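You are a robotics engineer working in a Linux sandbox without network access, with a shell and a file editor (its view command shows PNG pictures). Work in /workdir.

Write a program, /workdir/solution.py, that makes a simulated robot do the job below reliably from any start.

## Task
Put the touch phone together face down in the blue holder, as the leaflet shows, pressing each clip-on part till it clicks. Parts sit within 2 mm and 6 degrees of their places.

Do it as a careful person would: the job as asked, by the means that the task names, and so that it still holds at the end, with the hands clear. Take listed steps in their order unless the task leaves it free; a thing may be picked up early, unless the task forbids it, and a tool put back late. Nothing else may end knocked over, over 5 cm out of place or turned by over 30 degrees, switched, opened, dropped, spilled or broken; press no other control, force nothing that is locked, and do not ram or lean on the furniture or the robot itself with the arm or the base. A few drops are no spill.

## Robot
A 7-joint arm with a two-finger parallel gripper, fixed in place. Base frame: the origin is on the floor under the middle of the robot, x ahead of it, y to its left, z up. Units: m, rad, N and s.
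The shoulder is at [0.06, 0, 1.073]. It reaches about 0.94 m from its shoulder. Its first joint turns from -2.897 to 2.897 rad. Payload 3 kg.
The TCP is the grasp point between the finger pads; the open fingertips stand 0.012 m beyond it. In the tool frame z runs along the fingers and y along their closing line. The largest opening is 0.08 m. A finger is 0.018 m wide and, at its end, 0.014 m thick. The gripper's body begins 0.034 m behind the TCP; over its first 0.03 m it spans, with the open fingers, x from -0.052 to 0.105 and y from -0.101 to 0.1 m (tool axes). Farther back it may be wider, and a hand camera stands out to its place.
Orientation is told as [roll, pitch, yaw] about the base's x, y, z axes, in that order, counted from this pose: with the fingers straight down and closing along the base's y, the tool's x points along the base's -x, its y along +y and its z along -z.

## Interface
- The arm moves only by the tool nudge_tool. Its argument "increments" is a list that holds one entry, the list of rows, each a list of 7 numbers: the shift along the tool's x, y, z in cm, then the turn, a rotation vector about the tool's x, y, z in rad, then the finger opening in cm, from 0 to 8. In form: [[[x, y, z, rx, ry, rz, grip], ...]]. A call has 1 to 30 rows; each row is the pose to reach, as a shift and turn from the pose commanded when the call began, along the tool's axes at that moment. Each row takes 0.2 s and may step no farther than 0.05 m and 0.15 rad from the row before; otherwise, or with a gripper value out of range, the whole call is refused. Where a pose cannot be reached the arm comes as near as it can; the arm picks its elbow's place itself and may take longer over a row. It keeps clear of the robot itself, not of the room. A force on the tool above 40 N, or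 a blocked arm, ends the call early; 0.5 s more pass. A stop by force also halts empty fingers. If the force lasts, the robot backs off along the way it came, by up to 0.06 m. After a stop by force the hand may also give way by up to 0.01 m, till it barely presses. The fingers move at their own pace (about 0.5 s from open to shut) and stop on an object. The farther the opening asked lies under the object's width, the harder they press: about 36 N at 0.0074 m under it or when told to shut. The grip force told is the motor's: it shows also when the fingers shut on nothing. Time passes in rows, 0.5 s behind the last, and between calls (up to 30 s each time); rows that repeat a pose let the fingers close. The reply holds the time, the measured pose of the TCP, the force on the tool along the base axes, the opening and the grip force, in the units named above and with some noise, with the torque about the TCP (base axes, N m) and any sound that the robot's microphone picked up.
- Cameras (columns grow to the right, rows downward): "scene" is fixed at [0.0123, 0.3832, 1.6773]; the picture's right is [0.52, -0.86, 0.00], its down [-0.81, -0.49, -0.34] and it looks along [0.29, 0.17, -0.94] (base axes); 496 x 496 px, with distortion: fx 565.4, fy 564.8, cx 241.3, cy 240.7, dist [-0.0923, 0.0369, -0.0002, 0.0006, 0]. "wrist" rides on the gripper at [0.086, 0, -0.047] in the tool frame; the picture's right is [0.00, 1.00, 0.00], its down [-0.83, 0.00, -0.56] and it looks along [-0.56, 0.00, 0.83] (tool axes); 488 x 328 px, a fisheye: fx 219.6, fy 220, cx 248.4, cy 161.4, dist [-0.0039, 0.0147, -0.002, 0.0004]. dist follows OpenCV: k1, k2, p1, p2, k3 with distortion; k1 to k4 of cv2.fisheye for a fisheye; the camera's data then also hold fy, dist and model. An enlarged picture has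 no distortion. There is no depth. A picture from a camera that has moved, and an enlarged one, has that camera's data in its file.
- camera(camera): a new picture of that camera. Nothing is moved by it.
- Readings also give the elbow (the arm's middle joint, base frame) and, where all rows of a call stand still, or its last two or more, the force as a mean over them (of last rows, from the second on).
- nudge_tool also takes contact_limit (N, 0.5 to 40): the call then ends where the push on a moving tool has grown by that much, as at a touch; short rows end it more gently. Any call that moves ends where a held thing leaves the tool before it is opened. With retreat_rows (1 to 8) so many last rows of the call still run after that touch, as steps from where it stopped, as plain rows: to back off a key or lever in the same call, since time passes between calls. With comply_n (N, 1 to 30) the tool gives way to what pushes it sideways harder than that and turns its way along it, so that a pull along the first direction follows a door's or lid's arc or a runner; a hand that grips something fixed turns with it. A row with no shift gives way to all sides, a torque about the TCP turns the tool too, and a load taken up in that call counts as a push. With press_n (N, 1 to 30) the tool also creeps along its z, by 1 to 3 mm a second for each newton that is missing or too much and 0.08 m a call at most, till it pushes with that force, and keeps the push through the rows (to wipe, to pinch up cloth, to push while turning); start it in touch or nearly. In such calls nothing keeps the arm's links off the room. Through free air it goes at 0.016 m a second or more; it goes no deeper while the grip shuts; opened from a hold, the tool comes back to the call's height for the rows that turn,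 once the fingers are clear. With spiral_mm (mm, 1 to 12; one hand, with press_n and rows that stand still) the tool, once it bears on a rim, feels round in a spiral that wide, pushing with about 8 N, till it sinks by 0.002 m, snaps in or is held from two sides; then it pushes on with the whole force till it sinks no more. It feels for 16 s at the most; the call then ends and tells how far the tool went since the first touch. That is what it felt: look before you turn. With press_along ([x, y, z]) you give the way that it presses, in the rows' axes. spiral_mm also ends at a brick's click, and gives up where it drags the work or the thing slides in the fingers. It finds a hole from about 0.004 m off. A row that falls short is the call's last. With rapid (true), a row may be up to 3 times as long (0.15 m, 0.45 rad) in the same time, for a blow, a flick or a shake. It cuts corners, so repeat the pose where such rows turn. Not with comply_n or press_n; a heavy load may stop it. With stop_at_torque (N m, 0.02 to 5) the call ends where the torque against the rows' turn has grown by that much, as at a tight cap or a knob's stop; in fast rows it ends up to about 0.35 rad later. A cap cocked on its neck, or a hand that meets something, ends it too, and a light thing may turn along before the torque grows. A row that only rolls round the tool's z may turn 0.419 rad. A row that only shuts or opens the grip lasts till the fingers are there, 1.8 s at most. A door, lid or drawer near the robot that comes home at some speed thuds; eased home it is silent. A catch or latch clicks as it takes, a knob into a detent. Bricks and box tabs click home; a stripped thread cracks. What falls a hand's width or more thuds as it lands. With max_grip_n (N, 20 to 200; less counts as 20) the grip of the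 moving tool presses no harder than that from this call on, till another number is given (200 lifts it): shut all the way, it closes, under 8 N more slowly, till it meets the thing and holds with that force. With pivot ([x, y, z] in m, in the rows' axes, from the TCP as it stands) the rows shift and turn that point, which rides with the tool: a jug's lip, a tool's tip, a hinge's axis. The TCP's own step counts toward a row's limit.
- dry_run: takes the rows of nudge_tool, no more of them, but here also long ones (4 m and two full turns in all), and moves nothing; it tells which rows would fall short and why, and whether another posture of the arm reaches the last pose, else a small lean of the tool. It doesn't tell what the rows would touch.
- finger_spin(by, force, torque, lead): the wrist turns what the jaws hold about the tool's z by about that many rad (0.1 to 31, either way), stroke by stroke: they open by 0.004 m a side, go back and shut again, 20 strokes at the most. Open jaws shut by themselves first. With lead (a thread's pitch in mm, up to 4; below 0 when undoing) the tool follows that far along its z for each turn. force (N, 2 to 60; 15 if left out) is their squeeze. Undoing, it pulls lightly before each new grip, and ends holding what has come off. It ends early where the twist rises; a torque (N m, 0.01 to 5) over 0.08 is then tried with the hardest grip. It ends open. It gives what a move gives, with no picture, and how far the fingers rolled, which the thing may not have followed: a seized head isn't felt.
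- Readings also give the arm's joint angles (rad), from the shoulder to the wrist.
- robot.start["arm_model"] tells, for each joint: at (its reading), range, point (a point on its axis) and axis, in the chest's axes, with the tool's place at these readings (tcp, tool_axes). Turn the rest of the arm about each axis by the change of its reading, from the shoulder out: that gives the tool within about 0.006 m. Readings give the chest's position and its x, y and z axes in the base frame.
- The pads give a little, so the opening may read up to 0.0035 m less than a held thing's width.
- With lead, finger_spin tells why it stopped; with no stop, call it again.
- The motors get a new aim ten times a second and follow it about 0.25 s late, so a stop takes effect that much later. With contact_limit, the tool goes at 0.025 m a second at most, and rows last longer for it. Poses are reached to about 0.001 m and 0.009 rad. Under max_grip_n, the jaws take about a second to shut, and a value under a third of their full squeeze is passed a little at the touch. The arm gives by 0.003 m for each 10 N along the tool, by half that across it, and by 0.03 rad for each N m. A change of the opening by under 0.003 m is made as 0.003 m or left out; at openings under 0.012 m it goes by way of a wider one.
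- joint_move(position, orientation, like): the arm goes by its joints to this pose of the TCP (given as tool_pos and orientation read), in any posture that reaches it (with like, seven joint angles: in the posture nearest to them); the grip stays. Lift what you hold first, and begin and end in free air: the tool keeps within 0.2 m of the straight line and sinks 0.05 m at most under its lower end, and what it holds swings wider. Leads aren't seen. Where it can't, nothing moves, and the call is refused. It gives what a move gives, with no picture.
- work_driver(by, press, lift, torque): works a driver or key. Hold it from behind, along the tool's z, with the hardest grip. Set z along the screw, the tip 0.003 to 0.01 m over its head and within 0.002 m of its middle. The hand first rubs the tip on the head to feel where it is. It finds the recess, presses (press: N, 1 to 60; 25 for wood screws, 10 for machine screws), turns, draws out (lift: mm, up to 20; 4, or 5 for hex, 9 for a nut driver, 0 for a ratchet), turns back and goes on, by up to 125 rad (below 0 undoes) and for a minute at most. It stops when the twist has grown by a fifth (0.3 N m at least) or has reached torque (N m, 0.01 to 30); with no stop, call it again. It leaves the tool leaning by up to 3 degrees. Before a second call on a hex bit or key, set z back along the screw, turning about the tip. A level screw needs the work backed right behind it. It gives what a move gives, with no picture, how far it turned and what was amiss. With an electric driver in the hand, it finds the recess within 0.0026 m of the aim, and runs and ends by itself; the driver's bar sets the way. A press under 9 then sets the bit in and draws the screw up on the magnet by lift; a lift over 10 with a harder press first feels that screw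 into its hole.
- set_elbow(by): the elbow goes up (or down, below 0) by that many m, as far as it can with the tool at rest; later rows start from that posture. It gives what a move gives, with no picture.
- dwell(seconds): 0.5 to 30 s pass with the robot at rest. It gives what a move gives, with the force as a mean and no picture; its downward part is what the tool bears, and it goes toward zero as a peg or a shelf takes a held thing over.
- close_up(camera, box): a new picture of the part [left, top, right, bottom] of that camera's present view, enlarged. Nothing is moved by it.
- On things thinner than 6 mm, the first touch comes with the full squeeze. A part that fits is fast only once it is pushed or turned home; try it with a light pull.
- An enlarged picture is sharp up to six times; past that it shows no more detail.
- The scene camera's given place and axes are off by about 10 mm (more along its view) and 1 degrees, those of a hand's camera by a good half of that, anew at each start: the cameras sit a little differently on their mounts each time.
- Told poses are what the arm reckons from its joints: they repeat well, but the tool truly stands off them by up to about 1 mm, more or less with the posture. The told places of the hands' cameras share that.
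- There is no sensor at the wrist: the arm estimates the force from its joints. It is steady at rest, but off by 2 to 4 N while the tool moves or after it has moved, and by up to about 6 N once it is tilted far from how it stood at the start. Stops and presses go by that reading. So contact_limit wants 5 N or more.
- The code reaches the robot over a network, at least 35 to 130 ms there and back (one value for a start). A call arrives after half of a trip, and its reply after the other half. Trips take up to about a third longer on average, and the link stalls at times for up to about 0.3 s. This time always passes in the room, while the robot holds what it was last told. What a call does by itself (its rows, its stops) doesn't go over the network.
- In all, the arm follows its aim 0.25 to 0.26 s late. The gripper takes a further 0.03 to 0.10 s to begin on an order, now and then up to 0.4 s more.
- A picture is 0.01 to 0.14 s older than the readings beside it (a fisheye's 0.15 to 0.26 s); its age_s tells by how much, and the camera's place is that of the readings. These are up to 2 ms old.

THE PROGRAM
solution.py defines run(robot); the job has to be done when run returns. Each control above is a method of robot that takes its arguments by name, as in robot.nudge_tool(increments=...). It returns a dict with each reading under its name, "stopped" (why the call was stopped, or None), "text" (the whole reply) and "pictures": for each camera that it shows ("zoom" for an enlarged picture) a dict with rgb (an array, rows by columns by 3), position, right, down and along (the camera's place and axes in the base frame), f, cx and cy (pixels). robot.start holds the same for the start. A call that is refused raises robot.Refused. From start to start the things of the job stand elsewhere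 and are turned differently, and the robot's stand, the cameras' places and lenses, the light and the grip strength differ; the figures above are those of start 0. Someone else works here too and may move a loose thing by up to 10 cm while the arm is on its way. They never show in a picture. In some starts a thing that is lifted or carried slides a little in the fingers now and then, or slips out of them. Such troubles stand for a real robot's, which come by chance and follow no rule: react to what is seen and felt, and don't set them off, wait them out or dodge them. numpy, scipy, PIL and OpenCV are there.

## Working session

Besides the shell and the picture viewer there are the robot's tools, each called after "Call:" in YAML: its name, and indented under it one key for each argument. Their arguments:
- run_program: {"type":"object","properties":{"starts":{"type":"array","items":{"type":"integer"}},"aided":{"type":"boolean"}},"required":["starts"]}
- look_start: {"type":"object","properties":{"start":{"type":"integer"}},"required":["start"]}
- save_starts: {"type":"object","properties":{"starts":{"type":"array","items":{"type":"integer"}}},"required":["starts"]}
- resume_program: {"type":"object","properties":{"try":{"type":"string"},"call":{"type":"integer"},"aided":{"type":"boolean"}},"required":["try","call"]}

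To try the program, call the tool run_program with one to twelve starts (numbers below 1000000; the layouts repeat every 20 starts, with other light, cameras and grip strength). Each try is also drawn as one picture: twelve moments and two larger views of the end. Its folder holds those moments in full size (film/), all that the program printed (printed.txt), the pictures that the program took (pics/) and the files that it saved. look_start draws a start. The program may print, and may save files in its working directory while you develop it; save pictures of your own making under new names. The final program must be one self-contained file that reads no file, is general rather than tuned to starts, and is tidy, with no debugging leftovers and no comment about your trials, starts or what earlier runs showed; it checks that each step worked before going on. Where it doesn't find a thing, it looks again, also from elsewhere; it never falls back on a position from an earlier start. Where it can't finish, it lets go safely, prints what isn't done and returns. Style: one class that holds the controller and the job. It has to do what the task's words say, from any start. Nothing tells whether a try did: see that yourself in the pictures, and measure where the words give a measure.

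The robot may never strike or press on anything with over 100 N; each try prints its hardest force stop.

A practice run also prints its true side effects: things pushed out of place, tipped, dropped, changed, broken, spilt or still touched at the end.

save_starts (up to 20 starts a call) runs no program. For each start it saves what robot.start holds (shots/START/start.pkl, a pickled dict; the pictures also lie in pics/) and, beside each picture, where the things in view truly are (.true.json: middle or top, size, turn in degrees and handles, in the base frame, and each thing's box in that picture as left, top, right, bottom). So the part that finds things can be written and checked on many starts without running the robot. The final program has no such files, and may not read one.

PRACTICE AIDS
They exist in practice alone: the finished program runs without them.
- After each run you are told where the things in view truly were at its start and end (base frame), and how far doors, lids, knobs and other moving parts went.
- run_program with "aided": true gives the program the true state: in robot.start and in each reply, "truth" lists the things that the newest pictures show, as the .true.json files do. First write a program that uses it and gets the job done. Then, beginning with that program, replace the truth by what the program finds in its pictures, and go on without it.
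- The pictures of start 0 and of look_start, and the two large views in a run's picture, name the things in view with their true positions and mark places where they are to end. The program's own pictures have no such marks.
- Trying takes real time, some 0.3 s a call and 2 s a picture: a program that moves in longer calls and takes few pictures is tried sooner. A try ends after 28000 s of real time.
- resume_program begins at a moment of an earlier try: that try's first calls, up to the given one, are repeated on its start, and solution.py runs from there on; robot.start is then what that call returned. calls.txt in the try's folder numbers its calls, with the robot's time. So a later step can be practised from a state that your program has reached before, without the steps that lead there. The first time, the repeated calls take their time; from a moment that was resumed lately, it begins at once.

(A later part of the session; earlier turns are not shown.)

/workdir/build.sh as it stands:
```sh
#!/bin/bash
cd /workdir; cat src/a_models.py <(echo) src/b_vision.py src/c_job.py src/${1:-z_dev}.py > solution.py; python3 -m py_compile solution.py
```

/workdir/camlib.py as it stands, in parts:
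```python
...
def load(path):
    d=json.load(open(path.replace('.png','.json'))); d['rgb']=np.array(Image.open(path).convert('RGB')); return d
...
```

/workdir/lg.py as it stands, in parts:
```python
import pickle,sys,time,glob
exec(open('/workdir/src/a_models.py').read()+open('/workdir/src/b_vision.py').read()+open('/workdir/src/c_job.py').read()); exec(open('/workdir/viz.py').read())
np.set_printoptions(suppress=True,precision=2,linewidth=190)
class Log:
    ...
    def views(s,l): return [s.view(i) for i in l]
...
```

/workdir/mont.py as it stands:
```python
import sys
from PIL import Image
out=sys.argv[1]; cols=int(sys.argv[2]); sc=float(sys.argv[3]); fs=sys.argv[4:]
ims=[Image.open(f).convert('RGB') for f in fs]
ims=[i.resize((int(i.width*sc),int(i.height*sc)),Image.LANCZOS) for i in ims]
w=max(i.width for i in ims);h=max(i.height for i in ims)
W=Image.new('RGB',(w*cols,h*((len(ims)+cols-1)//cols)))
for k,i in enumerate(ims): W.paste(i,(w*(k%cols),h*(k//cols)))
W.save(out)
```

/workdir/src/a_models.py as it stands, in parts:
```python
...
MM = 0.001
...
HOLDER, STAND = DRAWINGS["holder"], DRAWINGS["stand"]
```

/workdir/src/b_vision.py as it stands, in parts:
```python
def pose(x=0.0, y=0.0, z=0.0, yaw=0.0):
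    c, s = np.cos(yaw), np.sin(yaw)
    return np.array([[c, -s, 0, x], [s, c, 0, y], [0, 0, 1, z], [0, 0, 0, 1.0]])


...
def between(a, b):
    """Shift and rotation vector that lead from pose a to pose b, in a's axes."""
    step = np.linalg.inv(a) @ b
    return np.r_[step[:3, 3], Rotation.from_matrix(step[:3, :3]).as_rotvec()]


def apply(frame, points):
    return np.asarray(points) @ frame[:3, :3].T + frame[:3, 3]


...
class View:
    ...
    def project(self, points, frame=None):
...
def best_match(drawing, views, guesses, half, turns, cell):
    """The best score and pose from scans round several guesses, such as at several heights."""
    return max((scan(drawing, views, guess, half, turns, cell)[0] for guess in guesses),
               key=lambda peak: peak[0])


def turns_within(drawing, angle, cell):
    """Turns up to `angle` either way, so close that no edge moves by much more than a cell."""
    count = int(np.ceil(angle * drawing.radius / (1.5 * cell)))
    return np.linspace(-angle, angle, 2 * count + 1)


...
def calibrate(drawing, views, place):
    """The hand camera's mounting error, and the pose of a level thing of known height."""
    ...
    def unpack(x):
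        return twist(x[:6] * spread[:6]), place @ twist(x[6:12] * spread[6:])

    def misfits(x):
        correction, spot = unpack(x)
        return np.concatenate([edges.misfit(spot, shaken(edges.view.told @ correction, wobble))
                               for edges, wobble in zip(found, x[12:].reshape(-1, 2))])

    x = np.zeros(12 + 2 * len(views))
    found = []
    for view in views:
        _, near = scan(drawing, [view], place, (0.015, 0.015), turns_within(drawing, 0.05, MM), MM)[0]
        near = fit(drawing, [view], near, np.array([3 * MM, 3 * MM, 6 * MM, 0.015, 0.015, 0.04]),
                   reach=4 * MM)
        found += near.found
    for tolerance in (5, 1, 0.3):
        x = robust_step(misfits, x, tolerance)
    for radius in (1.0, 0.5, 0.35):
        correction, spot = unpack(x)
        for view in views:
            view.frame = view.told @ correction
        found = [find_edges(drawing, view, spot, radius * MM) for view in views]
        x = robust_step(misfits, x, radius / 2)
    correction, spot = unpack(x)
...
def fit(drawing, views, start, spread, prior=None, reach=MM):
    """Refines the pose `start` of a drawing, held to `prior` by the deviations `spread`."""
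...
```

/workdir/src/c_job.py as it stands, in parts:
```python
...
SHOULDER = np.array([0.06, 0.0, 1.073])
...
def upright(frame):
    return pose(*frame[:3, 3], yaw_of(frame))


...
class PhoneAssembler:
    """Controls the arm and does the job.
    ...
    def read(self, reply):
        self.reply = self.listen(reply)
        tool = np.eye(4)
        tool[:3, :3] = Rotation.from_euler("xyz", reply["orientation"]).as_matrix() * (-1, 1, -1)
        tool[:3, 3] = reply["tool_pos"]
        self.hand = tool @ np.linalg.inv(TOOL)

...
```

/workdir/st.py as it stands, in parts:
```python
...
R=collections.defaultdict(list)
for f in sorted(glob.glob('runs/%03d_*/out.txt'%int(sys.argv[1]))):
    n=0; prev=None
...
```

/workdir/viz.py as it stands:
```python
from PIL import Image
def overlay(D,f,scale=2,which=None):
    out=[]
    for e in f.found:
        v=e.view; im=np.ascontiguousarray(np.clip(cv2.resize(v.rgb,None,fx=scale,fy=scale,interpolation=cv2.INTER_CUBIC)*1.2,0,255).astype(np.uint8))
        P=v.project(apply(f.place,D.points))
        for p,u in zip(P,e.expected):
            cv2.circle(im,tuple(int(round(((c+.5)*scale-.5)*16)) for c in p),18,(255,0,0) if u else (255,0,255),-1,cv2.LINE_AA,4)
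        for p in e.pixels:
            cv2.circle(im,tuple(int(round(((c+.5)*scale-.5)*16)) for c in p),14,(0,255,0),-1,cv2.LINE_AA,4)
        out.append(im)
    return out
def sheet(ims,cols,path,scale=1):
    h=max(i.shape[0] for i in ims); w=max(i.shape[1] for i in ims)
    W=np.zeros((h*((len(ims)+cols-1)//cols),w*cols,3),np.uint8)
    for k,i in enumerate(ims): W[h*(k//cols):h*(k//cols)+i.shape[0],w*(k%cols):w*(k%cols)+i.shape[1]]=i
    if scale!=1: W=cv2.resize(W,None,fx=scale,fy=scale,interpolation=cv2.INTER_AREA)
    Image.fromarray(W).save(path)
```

View /workdir/pics/m.png

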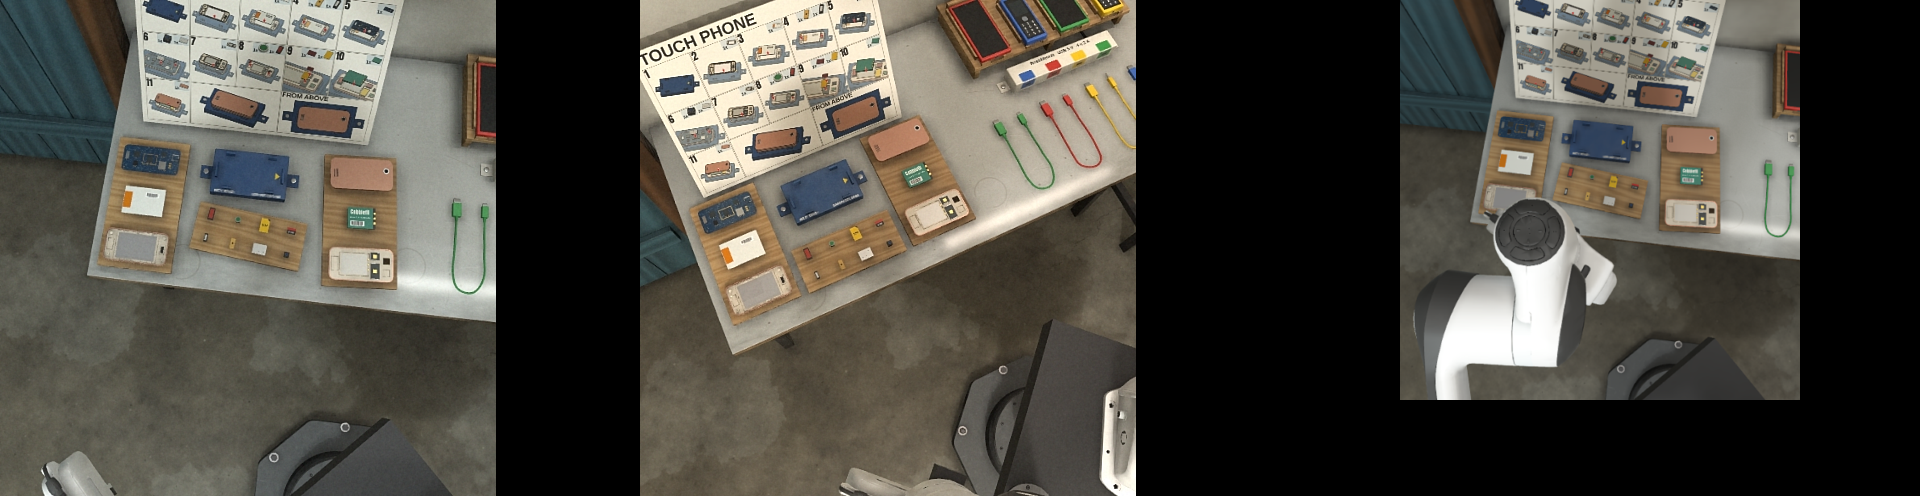

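```bash
cd /workdir && python3 t20.py; cat t21.py; cat t19.py | head -40
```

```text
[[11.    -0.04   0.23   0.153]
 [11.    -0.03   0.23   0.16 ]
 [11.    -0.02   0.23   0.167]
 [11.    -0.01   0.23   0.175]
 [11.     0.     0.23   0.184]] 76
q3 1 25 1.1165977660146345
q4 -1 37 2.1052623548189793
elbowx -1 37 -0.11734240135424791
elbowz -1 32 1.3225348032284248
wristx -1 14 -0.21373657437140417
wristy -1 37 0.2647261049923131
tcpx -1 24 -0.2397755721680185
exec(open('lg.py').read())
ims=[]
for s in range(20):
    st=pickle.load(open('shots/%d/start.pkl'%s,'rb')); v=View(st['pictures']['wrist']); im=np.ascontiguousarray(np.clip(v.rgb*1.4,0,255).astype(np.uint8))
    if s==7:
        g=np.stack(np.meshgrid(np.arange(-.4,.4,.002),np.arange(-.4,.4,.002)),-1).reshape(-1,2); P=np.c_[g,np.full(len(g),.74)]
        for px in ((143,98),(46,97),(190,215)): print(px,P[np.linalg.norm(v.project(P)-px,axis=1).argmin()])
    cv2.putText(im,'%d'%s,(4,30),0,1,(255,255,0),2); ims.append(im)
sheet(ims,5,'pics/o.png',.7)
exec(open('lg.py').read())
np.set_printoptions(precision=3)
st=pickle.load(open('shots/7/start.pkl','rb')); M=st['arm_model']
def fk(q):
    T=np.eye(4); P=[]
    for a,p,x,qq in zip(M['at'],M['point'],M['axis'],q):
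        P.append(apply(T,p)+[0,0,1.073])
        R=np.eye(4); R[:3,:3]=Rotation.from_rotvec(np.array(x)*(qq-a)).as_matrix(); R[:3,3]=np.array(p)-R[:3,:3]@p; T=T@R
    return np.array(P+[apply(T,M['tcp'])+[0,0,1.073]])
q0=np.array(M['at'])
def d(j,s): q=q0.copy(); q[j]+=s; return q
C={'start':q0,'edge elbow':[1.141,-0.557,0.92,2.377,0.475,1.169,1.784],'edge out':[0.454,-0.855,1.388,2.016,0.85,1.412,1.571],'edge jam':[-0.098,-1.412,1.309,2.143,1.292,1.703,0.511],
 'no q1':d(0,-.2),'no q2+':d(1,.15),'no q2-':d(1,-.2),'no q3':d(2,-.2),'ok q3':d(2,-.1),'ok q4':d(3,-.4)}
im=np.full((700,1400,3),255,np.uint8)
for k,q in C.items():
    P=fk(q); print(k,P[3],P[4],P[6])
    c={'s':(0,0,0),'e':(0,0,255),'n':(255,0,0),'o':(0,160,0)}[k[0]]
    cv2.polylines(im,[np.c_[350+P[:,0]*800,520-P[:,1]*800].astype(np.int32)],False,c,2)
    cv2.polylines(im,[np.c_[900+P[:,1]*800,600-(P[:,2]-1)*800].astype(np.int32)],False,c,2)
    cv2.putText(im,k,(int(350+P[4,0]*800),int(520-P[4,1]*800)),0,.4,c)
cv2.circle(im,(int(350+.007*800),int(520-.424*800)),8,(255,0,255),2)
Image.fromarray(im).save('pics/o.png')
print(st['pictures']['scene']['along'])
```

View /workdir/pics/o.png

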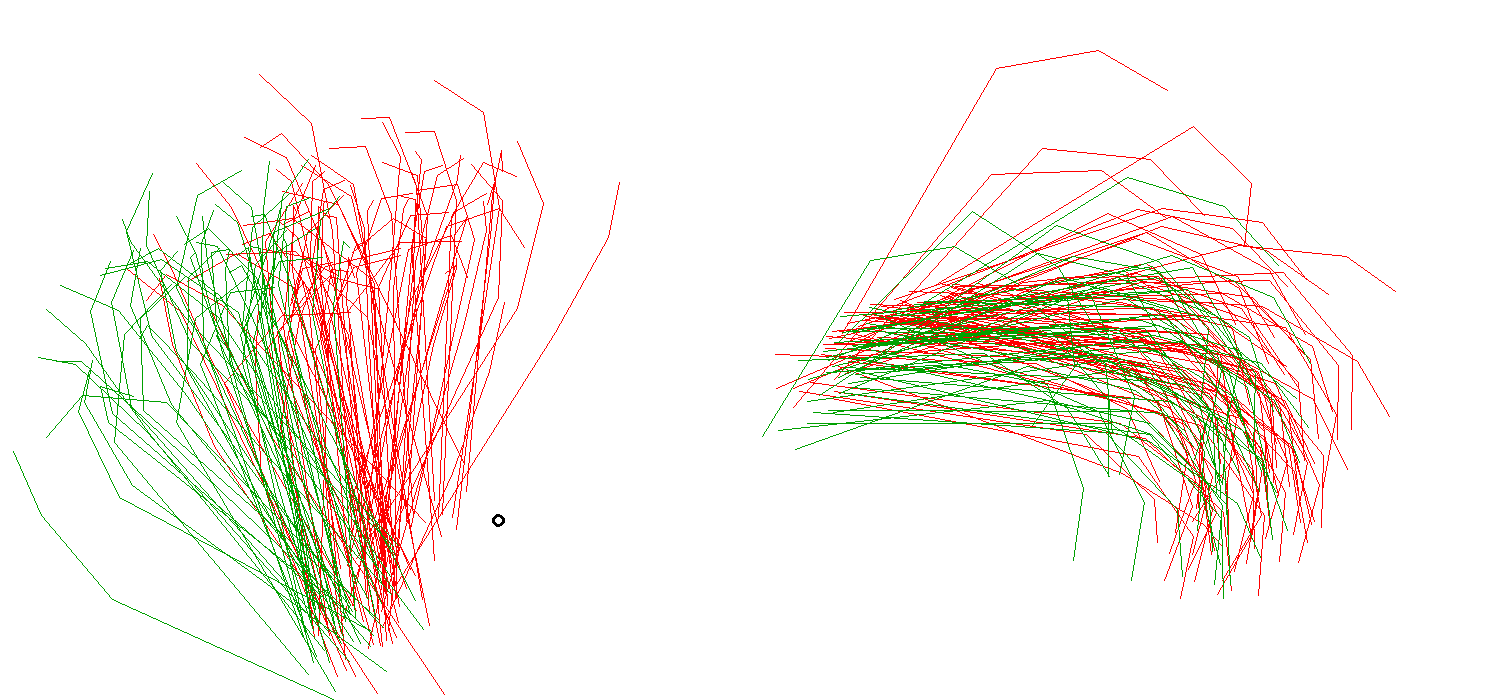

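```bash
cd /workdir && python3 mont.py pics/m.png 2 1.5 shots/7/pics/000_wrist.png shots/43/pics/000_wrist.png shots/12/pics/000_wrist.png shots/3/pics/000_wrist.png
```

```text
(no output)
```

View /workdir/pics/m.png

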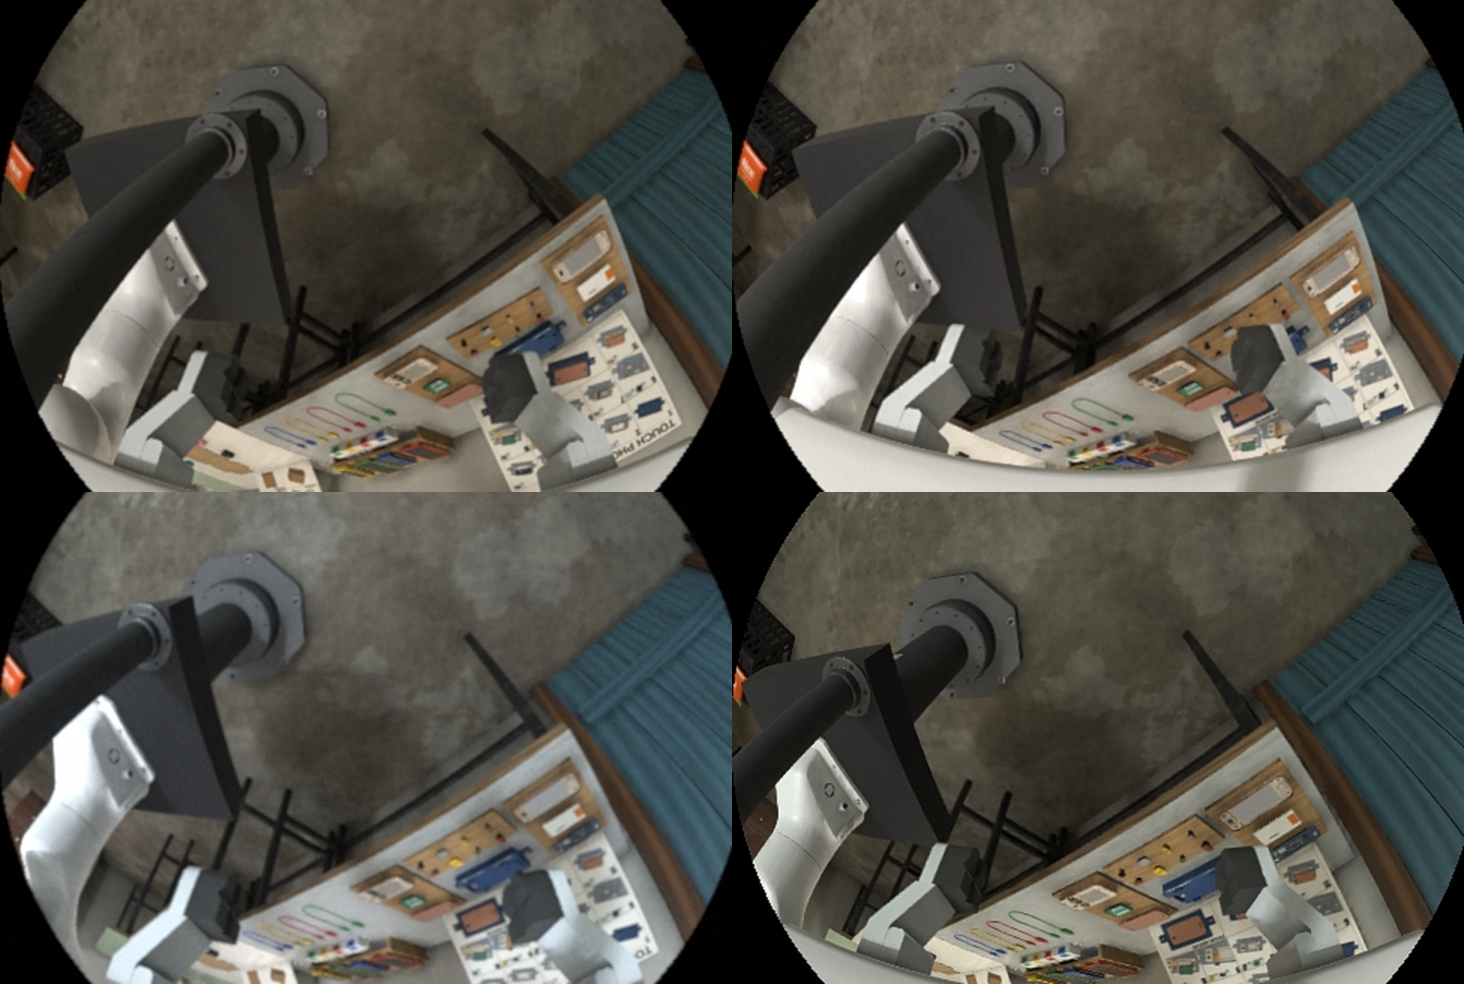

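View /workdir/runs/013_start7/film.png

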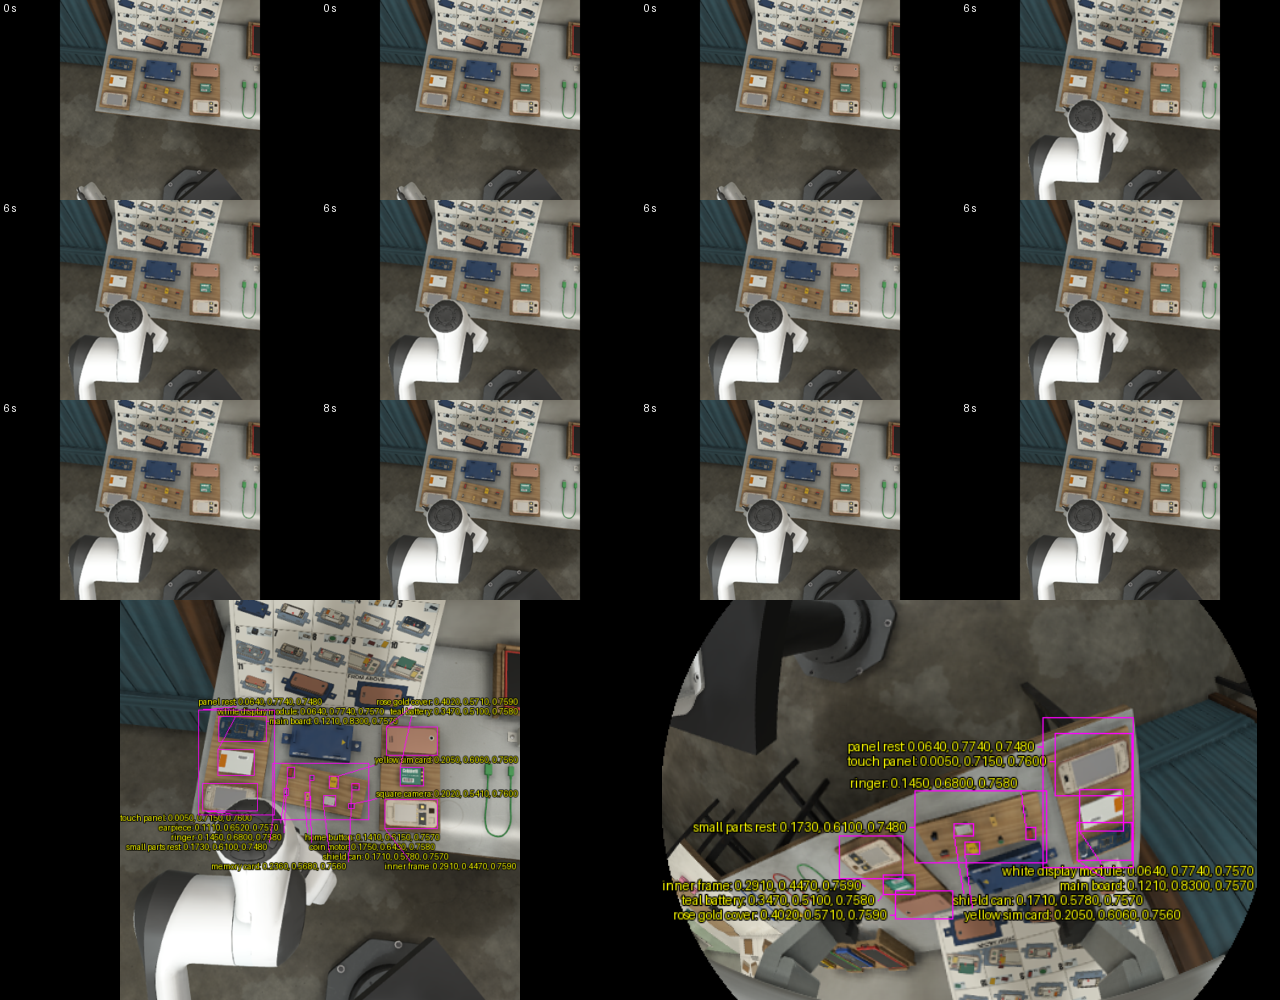

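```bash
cd /workdir && cat > t22.py <<'E'
exec(open('lg.py').read())
np.set_printoptions(precision=3)
M=pickle.load(open('shots/7/start.pkl','rb'))['arm_model']
def fk(q):
    T=np.eye(4); P=[]
    for a,p,x,qq in zip(M['at'],M['point'],M['axis'],q):
        P.append(apply(T,p)+[0,0,1.073])
        R=np.eye(4); R[:3,:3]=Rotation.from_rotvec(np.array(x)*(qq-a)).as_matrix(); R[:3,3]=np.array(p)-R[:3,:3]@p; T=T@R
    return np.array(P+[apply(T,M['tcp'])+[0,0,1.073]]), T[:3,:3]@np.array(M['tool_axes']).T
for q2,q4 in ((-1.15,1.9),(-1.15,1.6),(-1.0,1.5),(-.9,1.3),(-1.3,1.9),(-1.3,2.2),(-1.0,2.0),(-.25,2.45)):
    q=[0,q2,0,q4,0,np.pi-q2-q4,0]
    P,R=fk(q); print(np.array(q),P[3]-SHOULDER,P[4]-SHOULDER,P[7]-SHOULDER,R[:,2])
E
python3 t22.py
cat > src/x_probe.py <<'E'


def run(robot):
    job = PhoneAssembler(robot)
    M = robot.start["arm_model"]
    def fk(q):
        T = np.eye(4)
        for a, p, x, qq in zip(M['at'], M['point'], M['axis'], q):
            R = np.eye(4); R[:3, :3] = Rotation.from_rotvec(np.array(x) * (qq - a)).as_matrix(); R[:3, 3] = np.array(p) - R[:3, :3] @ p; T = T @ R
        return apply(T, M['tcp']) + [0, 0, 1.073], T[:3, :3] @ np.array(M['tool_axes']).T
    def go(q):
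        p, R = fk(q)
        try:
            job.read(robot.joint_move(position=p.tolist(), orientation=Rotation.from_matrix(R * (-1, 1, -1)).as_euler("xyz").tolist(), like=list(map(float, q))))
            print("ok", np.round(q, 2), np.round(job.reply["joint angles"], 2), job.reply["stopped"])
            return True
        except robot.Refused as e:
            print("no", np.round(q, 2), str(e)[:50])
            return False
    ready = np.array([1.2, -.22, 0, 2.415, 0, .945, .52])
    if not go(ready):
        for q2, q4 in ((-1.15, 1.9), (-1.3, 1.9), (-1.15, 1.6)):
            for b in (2.0, 2.4, 2.8):
                if go(np.array([b, q2, 0, q4, 0, np.pi - q2 - q4, 1.6])):
                    if go(ready) or (go(np.array([1.2, q2, 0, q4, 0, np.pi - q2 - q4, 1.0])) and go(ready)):
                        return
E
./build.sh x_probe
```

```text
[ 0.    -1.15   0.     1.9    0.     2.392  0.   ] [-0.255  0.     0.204] [-0.053 -0.     0.542] [0.035 0.    0.335] [ 0.  0. -1.]
[ 0.    -1.15   0.     1.6    0.     2.692  0.   ] [-0.255  0.     0.204] [-0.162 -0.     0.586] [-0.074  0.     0.379] [ 0.  0. -1.]
[ 0.    -1.     0.     1.5    0.     2.642  0.   ] [-0.221  0.     0.24 ] [-0.11  -0.     0.617] [-0.022  0.     0.41 ] [ 0.  0. -1.]
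[ 0.    -0.9    0.     1.3    0.     2.742  0.   ] [-0.196  0.     0.261] [-0.123 -0.     0.647] [-0.035  0.     0.44 ] [ 0.  0. -1.]
[ 0.    -1.3    0.     1.9    0.     2.542  0.   ] [-0.282  0.     0.164] [-0.134 -0.     0.527] [-0.046  0.     0.321] [ 0.  0. -1.]
[ 0.    -1.3    0.     2.2    0.     2.242  0.   ] [-0.282  0.     0.164] [-0.033 -0.     0.467] [0.055 0.    0.26 ] [ 0.  0. -1.]
[ 0.    -1.     0.     2.     0.     2.142  0.   ] [-0.221  0.     0.24 ] [ 0.057 -0.     0.517] [0.145 0.    0.31 ] [ 0.  0. -1.]
[ 0.    -0.25   0.     2.45   0.     0.942  0.   ] [0.002 0.    0.327] [ 0.361 -0.     0.167] [ 0.449  0.    -0.04 ] [ 0.  0. -1.]
```

Call:
run_program:
  starts: [7,43]
  aided: true

```text
start 7: the program ran to its end; ended at 12 s after 3 calls; force stops 0; side effects: none; picture: runs/023_start7/film.png
truly, at the start (base frame, m): touch panel middle [0.005, 0.715, 0.76], turned -45.0 degrees; white display module middle [0.064, 0.774, 0.757], turned -45.0 degrees; earpiece middle [0.111, 0.652, 0.757], turned -51.0 degrees; home button middle [0.141, 0.615, 0.757], turned -51.0 degrees; main board middle [0.121, 0.83, 0.757], turned -45.0 degrees; ringer middle [0.145, 0.68, 0.758], turned -51.0 degrees; coin motor middle [0.175, 0.643, 0.758], turned -51.0 degrees; shield can middle [0.171, 0.578, 0.757], turned -51.0 degrees; square camera middle [0.202, 0.541, 0.76], turned -51.0 degrees; inner frame middle [0.291, 0.447, 0.759], turned -42.0 degrees; yellow sim card middle [0.205, 0.606, 0.756], turned -51.0 degrees; memory card middle [0.236, 0.568, 0.756], turned -51.0 degrees; teal battery middle [0.347, 0.51, 0.758], turned -42.0 degrees; rose gold cover middle [0.402, 0.571, 0.759], turned -42.0 degrees
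truly, at the end (base frame, m): touch panel middle [0.005, 0.715, 0.76], turned -45.0 degrees; white display module middle [0.064, 0.774, 0.757], turned -45.0 degrees; earpiece middle [0.111, 0.652, 0.757], turned -51.0 degrees; home button middle [0.141, 0.615, 0.757], turned -51.0 degrees; main board middle [0.121, 0.83, 0.757], turned -45.0 degrees; ringer middle [0.145, 0.68, 0.758], turned -51.0 degrees; coin motor middle [0.175, 0.643, 0.758], turned -51.0 degrees; shield can middle [0.171, 0.578, 0.757], turned -51.0 degrees; square camera middle [0.202, 0.541, 0.76], turned -51.0 degrees; inner frame middle [0.291, 0.447, 0.759], turned -42.0 degrees; yellow sim card middle [0.205, 0.606, 0.756], turned -51.0 degrees; memory card middle [0.236, 0.568, 0.756], turned -51.0 degrees; teal battery middle [0.347, 0.51, 0.758], turned -42.0 degrees; rose gold cover middle [0.402, 0.571, 0.759], turned -42.0 degrees; frame rest middle [0.347, 0.51, 0.75], turned -42.0 degrees; small parts rest middle [0.173, 0.61, 0.748], turned -51.0 degrees
no [ 1.2  -0.22  0.    2.42  0.    0.94  0.52] it found no way there; nothing moved
ok [ 2.   -1.15  0.    1.9   0.    2.39  1.6 ] [ 1.89 -1.15  0.01  1.9   0.01  2.4   1.5 ] None
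ok [ 1.2  -0.22  0.    2.42  0.    0.94  0.52] [ 1.18 -0.22  0.01  2.41  0.01  0.95  0.51] None

start 43: the program ran to its end; ended at 9 s after 9 calls; force stops 0; side effects: none; picture: runs/023_start43/film.png
truly, at the start (base frame, m): touch panel middle [0.026, 0.73, 0.76], turned -45.0 degrees; white display module middle [0.086, 0.79, 0.757], turned -45.0 degrees; earpiece middle [0.088, 0.643, 0.757], turned -45.0 degrees; home button middle [0.122, 0.609, 0.757], turned -45.0 degrees; main board middle [0.142, 0.846, 0.757], turned -45.0 degrees; ringer middle [0.12, 0.674, 0.758], turned -45.0 degrees; coin motor middle [0.153, 0.64, 0.758], turned -45.0 degrees; shield can middle [0.156, 0.575, 0.757], turned -45.0 degrees; square camera middle [0.19, 0.541, 0.76], turned -45.0 degrees; inner frame middle [0.278, 0.479, 0.759], turned -45.0 degrees; yellow sim card middle [0.187, 0.606, 0.756], turned -45.0 degrees; memory card middle [0.221, 0.572, 0.756], turned -45.0 degrees; teal battery middle [0.337, 0.538, 0.758], turned -45.0 degrees; rose gold cover middle [0.395, 0.596, 0.759], turned -45.0 degrees
truly, at the end (base frame, m): touch panel middle [0.026, 0.73, 0.76], turned -45.0 degrees; white display module middle [0.086, 0.79, 0.757], turned -45.0 degrees; earpiece middle [0.088, 0.643, 0.757], turned -45.0 degrees; home button middle [0.122, 0.609, 0.757], turned -45.0 degrees; main board middle [0.142, 0.846, 0.757], turned -45.0 degrees; ringer middle [0.12, 0.674, 0.758], turned -45.0 degrees; coin motor middle [0.153, 0.64, 0.758], turned -45.0 degrees; shield can middle [0.156, 0.575, 0.757], turned -45.0 degrees; square camera middle [0.19, 0.541, 0.76], turned -45.0 degrees; inner frame middle [0.278, 0.479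, 0.759], turned -45.0 degrees; yellow sim card middle [0.187, 0.606, 0.756], turned -45.0 degrees; memory card middle [0.221, 0.572, 0.756], turned -45.0 degrees; teal battery middle [0.337, 0.538, 0.758], turned -45.0 degrees; rose gold cover middle [0.395, 0.596, 0.759], turned -45.0 degrees; frame rest middle [0.337, 0.538, 0.75], turned -45.0 degrees; small parts rest middle [0.155, 0.607, 0.748], turned -45.0 degrees
no [ 1.2  -0.22  0.    2.42  0.    0.94  0.52] it found no way there; nothing moved
no [ 2.   -1.15  0.    1.9   0.    2.39  1.6 ] it found no way there; nothing moved
no [ 2.4  -1.15  0.    1.9   0.    2.39  1.6 ] it found no way there; nothing moved
no [ 2.8  -1.15  0.    1.9   0.    2.39  1.6 ] it found no way there; nothing moved
no [ 2.   -1.3   0.    1.9   0.    2.54  1.6 ] it found no way there; nothing moved
no [ 2.4  -1.3   0.    1.9   0.    2.54  1.6 ] it found no way there; nothing moved
no [ 2.8  -1.3   0.    1.9   0.    2.54  1.6 ] it found no way there; nothing moved
ok [ 2.   -1.15  0.    1.6   0.    2.69  1.6 ] [ 0.98 -1.11 -0.1   1.64 -0.17  2.61  0.39] None
ok [ 1.2  -0.22  0.    2.42  0.    0.94  0.52] [ 1.16 -0.22  0.04  2.41  0.01  0.94  0.51] None
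```

```bash
cd /workdir; grep -hE "holder|level|calibrated" runs/01[23]_start*/out.txt | grep -vE "base|FAILED" | cut -c1-120; python3 - <<'E'
import re
s=open('src/b_vision.py').read()
old=s[s.index("    x = np.zeros(12 + 2 * len(views))\n"):s.index("    for tolerance in (5, 1, 0.3):")]
new='''    x = np.zeros(12 + 2 * len(views))
    found, loose = [], np.array([3 * MM, 3 * MM, 6 * MM, 0.015, 0.015, 0.04])
    for view in views:
        _, near = best_match(drawing, [view], [place @ pose(z=z * MM) for z in (-6, 0, 6)],
                             (0.035, 0.035), turns_within(drawing, 0.07, MM), MM)
        found += fit(drawing, [view], near, loose, reach=4 * MM).found
'''
open('src/b_vision.py','w').write(s.replace(old,new))
E
cat > t23.py <<'E'
exec(open('lg.py').read())
import re
for d in sorted(glob.glob('runs/01[23]_start*')):
    run=d.split('/')[1].replace('_start',':')
    try: L=Log(run)
    except Exception as e: continue
    if not L.fits: continue
    txt=open(d+'/out.txt').read()
    m=re.search(r'holder [\d.]+ \[([^\]]*)\] (\S+)',txt); lv=float(re.search(r'level ([\d.]+)',txt).group(1))
    p=np.array([float(x) for x in m.group(1).split()])/1000; guess=pose(*p,np.radians(float(m.group(2))))
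    nums=L.fits[0][3]; final=L.corr; L.corr=np.eye(4)
    t=time.time(); guess[2,3]=0.758
    c1,r1=calibrate(HOLDER,L.views([nums[i] for i in (0,4,5,9)]),guess); t1=time.time()-t
    L.corr=c1; h=upright(r1.place); h[2,3]=lv
    c2,r2=calibrate(HOLDER,L.views(nums),h)
    print(run,'q %.2f %.2f'%(r1.quality,r2.quality),between(guess,r2.place)[[0,1,5]]*1000,between(r1.place,r2.place)[[0,1,5]]*1000,between(np.eye(4),c2)*1000,np.abs(between(final,c2)*1000).max().round(2),'%.1fs'%t1,flush=True)
E
python3 t23.py
```

```text
c2 holder 0.55 [380.94 700.78 753.  ] -44.00 770.78
c5 level 0.7583 [1.2, -0.9, 2.0]
c25 calibrated [ -3.28   6.61 -11.6    4.14  -5.96  -1.63] q=0.85 w=0.84 fit#0 v1
c2 holder 0.61 [386.81 692.25 758.  ] -44.00 765.51
c5 level 0.7587 [0.9, 0.3, 0.1]
c25 calibrated [ 3.9   4.03 -0.51  0.01 -0.25  3.07] q=0.95 w=0.93 fit#0 v1
c2 holder 0.53 [452.18 694.4  763.  ] -41.98 797.49
c5 level 0.7584 [-0.8, -0.4, 0.5]
c25 calibrated [-2.29  0.06  8.69  5.18 -2.93  3.32] q=0.91 w=0.89 fit#0 v1
c2 holder 0.64 [453.65 627.03 763.  ] -45.00 740.36
c5 level 0.7583 [0.4, -0.2, 0.6]
c25 calibrated [-3.09 -0.98  3.41  3.39  1.27 -5.68] q=0.95 w=0.94 fit#0 v1
c2 holder 0.60 [245.77 698.61 763.  ] -44.00 722.89
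c5 level 0.7580 [0.5, 1.2, 2.9]
c25 calibrated [  3.2   -4.5   -4.52   1.61 -11.59   4.4 ] q=0.93 w=0.92 fit#0 v1
c2 holder 0.50 [402.51 633.07 753.  ] -45.99 719.79
c4 level 0.7582 [0.0, -2.4, 1.5]
c24 calibrated [ 3.   -8.69  1.93  8.72 -4.31 -0.12] q=0.93 w=0.92 fit#0 v1
c2 holder 0.59 [246.51 690.89 753.  ] -44.00 715.62
c4 level 0.7590 [-0.5, 0.0, 1.2]
c24 calibrated [ 5.04  5.7  -3.92 -2.9  -1.58  6.06] q=0.89 w=0.84 fit#0 v1
c2 holder 0.55 [391.31 626.55 753.  ] -45.00 708.75
c4 level 0.7586 [-0.8, -0.9, 2.6]
c24 calibrated [  3.04   0.21 -10.99  -2.98   0.67   5.94] q=0.88 w=0.87 fit#0 v1
c2 holder 0.46 [248.42 690.94 758.  ] -38.99 716.17
c2 holder 0.58 [356.83 665.39 753.  ] -44.00 728.60
c4 level 0.7583 [0.0, -1.5, 0.3]
c24 calibrated [  1.89  -4.6  -17.5   -5.66   0.24   0.12] q=0.92 w=0.90 fit#0 v1
c3 holder 0.57 [271.25 663.17 763.  ] -44.00 696.00
c6 level 0.7587 [-0.3, 2.1, 0.7]
c26 calibrated [-4.88  0.15  1.05 -7.62 -9.95  0.11] q=0.88 w=0.88 fit#0 v1
c3 holder 0.60 [381.87 690.98 758.  ] -43.99 762.27
c6 level 0.7583 [-0.3, -1.3, 1.4]
c26 calibrated [ 1.64  3.73  3.87 -6.67 -2.06  5.29] q=0.95 w=0.94 fit#0 v1
c3 holder 0.55 [325.15 702.49 753.  ] -46.01 750.87
c5 level 0.7590 [-0.4, -1.4, 0.1]
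c25 calibrated [ 1.32 -4.37  4.25  7.84 -7.33 -8.89] q=0.25 w=0.12 fit#0 v1
c3 holder 0.64 [453.5  627.54 763.  ] -45.00 740.71
c6 level 0.7583 [-0.5, 0.5, 1.3]
c28 calibrated [-2.89 -0.88  3.62  5.04 -0.26 -6.37] q=0.95 w=0.94 fit#0 v1
c3 holder 0.59 [245.67 698.75 763.  ] -44.00 723.00
c6 level 0.7579 [1.5, 0.8, 2.7]
c28 calibrated [  3.3   -4.5   -4.49   1.44 -11.5    3.1 ] q=0.96 w=0.95 fit#0 v1
c3 holder 0.51 [403.14 633.46 753.  ] -47.01 720.42
c6 level 0.7584 [-0.7, -2.2, 1.7]
c28 calibrated [  0.15 -13.83  -1.72 -22.56   3.69  -3.07] q=0.34 w=0.31 fit#0 v1
c3 holder 0.60 [245.94 690.34 753.  ] -44.00 714.94
c5 level 0.7591 [0.1, -1.6, -0.8]
c37 calibrated [ 4.95  5.76 -3.95 -2.94 -1.57  5.98] q=0.91 w=0.87 fit#0 v1
c3 holder 0.55 [390.55 627.54 753.  ] -44.00 709.27
c5 level 0.7585 [-1.2, -0.1, 0.6]
c25 calibrated [  2.87   0.07 -10.95  -2.98   2.06   2.33] q=0.90 w=0.89 fit#0 v1
c3 holder 0.63 [318.53 692.14 763.  ] -44.00 738.85
c6 level 0.7581 [-0.6, -0.3, 2.0]
c38 calibrated [  4.04  -5.95   1.15 -14.4    2.38   8.49] q=0.97 w=0.96 fit#0 v3
012:14 q 0.96 0.84 [  5.74   0.99 -16.27] [ 0.1   0.08 -3.39] [ -3.28   6.62 -11.62   4.1   -5.94  -1.61] 0.04 0.5s
012:18 q 0.97 0.95 [ -3.57   3.36 -19.05] [-0.19 -0.02  0.63] [ 3.9   4.04 -0.53 -0.02 -0.28  3.07] 0.03 0.5s
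012:19 q 0.95 0.91 [  2.54   5.82 -54.52] [ 0.13 -0.02  0.64] [-2.28  0.07  8.68  5.19 -2.96  3.37] 0.05 0.5s
012:2 q 0.96 0.94 [ 3.29  2.02 -0.87] [-0.03  0.24  0.45] [-3.09 -0.98  3.4   3.37  1.24 -5.69] 0.03 0.5s
012:3 q 0.94 0.93 [  0.72  -2.01 -19.19] [-0.1   0.25 -1.  ] [  3.21  -4.47  -4.55   1.6  -11.62   4.35] 0.05 0.4s
012:4 q 0.97 0.93 [ -6.47 -16.06  16.29] [-0.13  0.16 -2.28] [ 3.   -8.68  1.91  8.7  -4.32 -0.14] 0.02 0.4s
012:5 q 0.98 0.89 [ -5.57   3.75 -17.86] [-0.1  -0.01  0.79] [ 5.07  5.71 -3.92 -2.87 -1.72  6.06] 0.14 0.4s
012:6 q 0.99 0.88 [-3.33 -3.52 -3.81] [-0.17  0.15 -1.63] [  3.06   0.21 -10.98  -2.97   0.52   5.95] 0.15 0.5s
012:8 q 0.97 0.92 [ -1.01  -6.63 -19.04] [-0.12  0.03 -1.27] [  1.9   -4.6  -17.49  -5.64   0.2    0.1 ] 0.05 0.4s
013:10 q 0.95 0.87 [  7.01   5.32 -19.23] [-0.05  0.06  1.87] [ -4.87   0.12   1.1   -7.64 -10.04   0.2 ] 0.09 0.4s
013:11 q 0.96 0.94 [ -1.31   7.6  -17.37] [-0.03 -0.03  0.14] [ 1.65  3.73  3.86 -6.67 -2.11  5.25] 0.05 0.4s
013:12 q 0.24 0.72 [ -3.83 -10.99  22.11] [-3.7  -2.91  0.17] [ 0.11 -7.59 10.66 -6.05 -2.56 -5.22] 13.9 0.4s
013:2 q 0.97 0.95 [ 3.83  1.92 -1.18] [ 0.11  0.02 -1.28] [-2.89 -0.86  3.6   5.06 -0.29 -6.38] 0.03 0.4s
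013:3 q 0.97 0.96 [  0.81  -2.15 -18.02] [ 0.08 -0.1   0.55] [  3.3   -4.48  -4.51   1.44 -11.5    3.1 ] 0.02 0.4s
013:4 q 0.97 0.95 [ -6.48 -16.97  35.62] [-0.01 -0.06  0.42] [ 2.93 -8.65  1.67  8.58 -2.79 -0.6 ] 31.15 0.4s
013:5 q 0.96 0.91 [ -5.6    4.59 -17.87] [0.   0.03 0.12] [ 4.96  5.77 -3.96 -2.95 -1.59  5.95] 0.04 0.5s
013:6 q 0.91 0.90 [ -2.01  -3.56 -17.69] [ 0.13  0.26 -1.77] [  2.88   0.05 -10.89  -2.96   2.01   2.26] 0.07 0.4s
013:9 q 0.97 0.97 [ -5.48   1.18 -15.39] [ 0.01  0.11 -3.07] [  4.04  -5.96   1.15 -14.42   2.36   8.53] 0.03 0.4s
```

```bash
cd /workdir && cat viz.py | head -40; cat > t24.py <<'E'
exec(open('lg.py').read())
import re
L=Log('13:12'); txt=open(L.dir+'/out.txt').read()
m=re.search(r'holder [\d.]+ \[([^\]]*)\] (\S+)',txt)
p=np.array([float(x) for x in m.group(1).split()])/1000; guess=pose(*p,np.radians(float(m.group(2)))); guess[2,3]=.758
nums=L.fits[0][3]; L.corr=np.eye(4); ims=[]
for v in L.views([0]+nums):
    s,near=best_match(HOLDER,[v],[guess@pose(z=z*MM) for z in (-6,0,6)],(.035,.035),turns_within(HOLDER,.07,MM),MM)
    f=fit(HOLDER,[v],near,np.array([3*MM,3*MM,6*MM,.015,.015,.04]),reach=4*MM)
    print(v.number,'%.2f'%s,between(guess,near)*1000,between(guess,f.place)*1000,'%.2f'%f.quality)
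    im=np.ascontiguousarray(np.clip(v.rgb*1.3,0,255).astype(np.uint8))
    for p in v.project(apply(f.place,HOLDER.points)): cv2.circle(im,tuple(int(c) for c in p),1,(255,0,0),-1)
    ims.append(im)
sheet(ims,4,'pics/o.png',.7)
E
python3 t24.py
```

```text
from PIL import Image
def overlay(D,f,scale=2,which=None):
    out=[]
    for e in f.found:
        v=e.view; im=np.ascontiguousarray(np.clip(cv2.resize(v.rgb,None,fx=scale,fy=scale,interpolation=cv2.INTER_CUBIC)*1.2,0,255).astype(np.uint8))
        P=v.project(apply(f.place,D.points))
        for p,u in zip(P,e.expected):
            cv2.circle(im,tuple(int(round(((c+.5)*scale-.5)*16)) for c in p),18,(255,0,0) if u else (255,0,255),-1,cv2.LINE_AA,4)
        for p in e.pixels:
            cv2.circle(im,tuple(int(round(((c+.5)*scale-.5)*16)) for c in p),14,(0,255,0),-1,cv2.LINE_AA,4)
        out.append(im)
    return out
def sheet(ims,cols,path,scale=1):
    h=max(i.shape[0] for i in ims); w=max(i.shape[1] for i in ims)
    W=np.zeros((h*((len(ims)+cols-1)//cols),w*cols,3),np.uint8)
    for k,i in enumerate(ims): W[h*(k//cols):h*(k//cols)+i.shape[0],w*(k%cols):w*(k%cols)+i.shape[1]]=i
    if scale!=1: W=cv2.resize(W,None,fx=scale,fy=scale,interpolation=cv2.INTER_AREA)
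    Image.fromarray(W).save(path)
0 0.57 [ 1.  0. -6.  0.  0.  0.] [ -4.37 -11.43  13.46 -10.84   4.88  18.53] 0.86
1 0.52 [  0. -10.   0.   0.   0.   0.] [ -1.6  -10.43   4.83  10.76 -15.66  13.47] 0.16
2 0.56 [ -3. -10.   6.   0.   0.   0.] [ -3.54 -11.1    9.54 120.57 -17.87  16.51] 0.47
3 0.24 [-7. -9.  6.  0.  0. 35.] [ -8.63  -9.58   7.1   -0.85 -14.04  16.9 ] 0.71
4 0.60 [-14. -16.   0.   0.   0.   0.] [ -6.38  -9.75  13.48  72.81  71.14 -36.45] 0.36
5 0.55 [-11. -16.  -6.   0.   0.   0.] [-10.02 -16.67  -5.67  -0.11  -1.43   9.8 ] 0.40
6 0.58 [-1. -7.  0.  0.  0.  0.] [-0.2  -6.46  1.78 -9.71  0.16 17.82] 0.58
7 0.52 [-1. -7. -6.  0.  0.  0.] [ -0.28  -9.15  -3.66 -23.61 -61.39  33.71] 0.23
8 0.40 [ 5. -3.  0.  0.  0.  0.] [12.33 -4.85  5.27  4.54  1.97 16.16] 0.63
9 0.65 [ 2.   8.  -6.   0.   0.  17.5] [ -0.22   4.17  -1.95  23.44 -41.22 -42.74] 0.32
10 0.62 [0. 0. 0. 0. 0. 0.] [-2.31 -5.53  6.13 30.26 -9.55  2.88] 0.57
```

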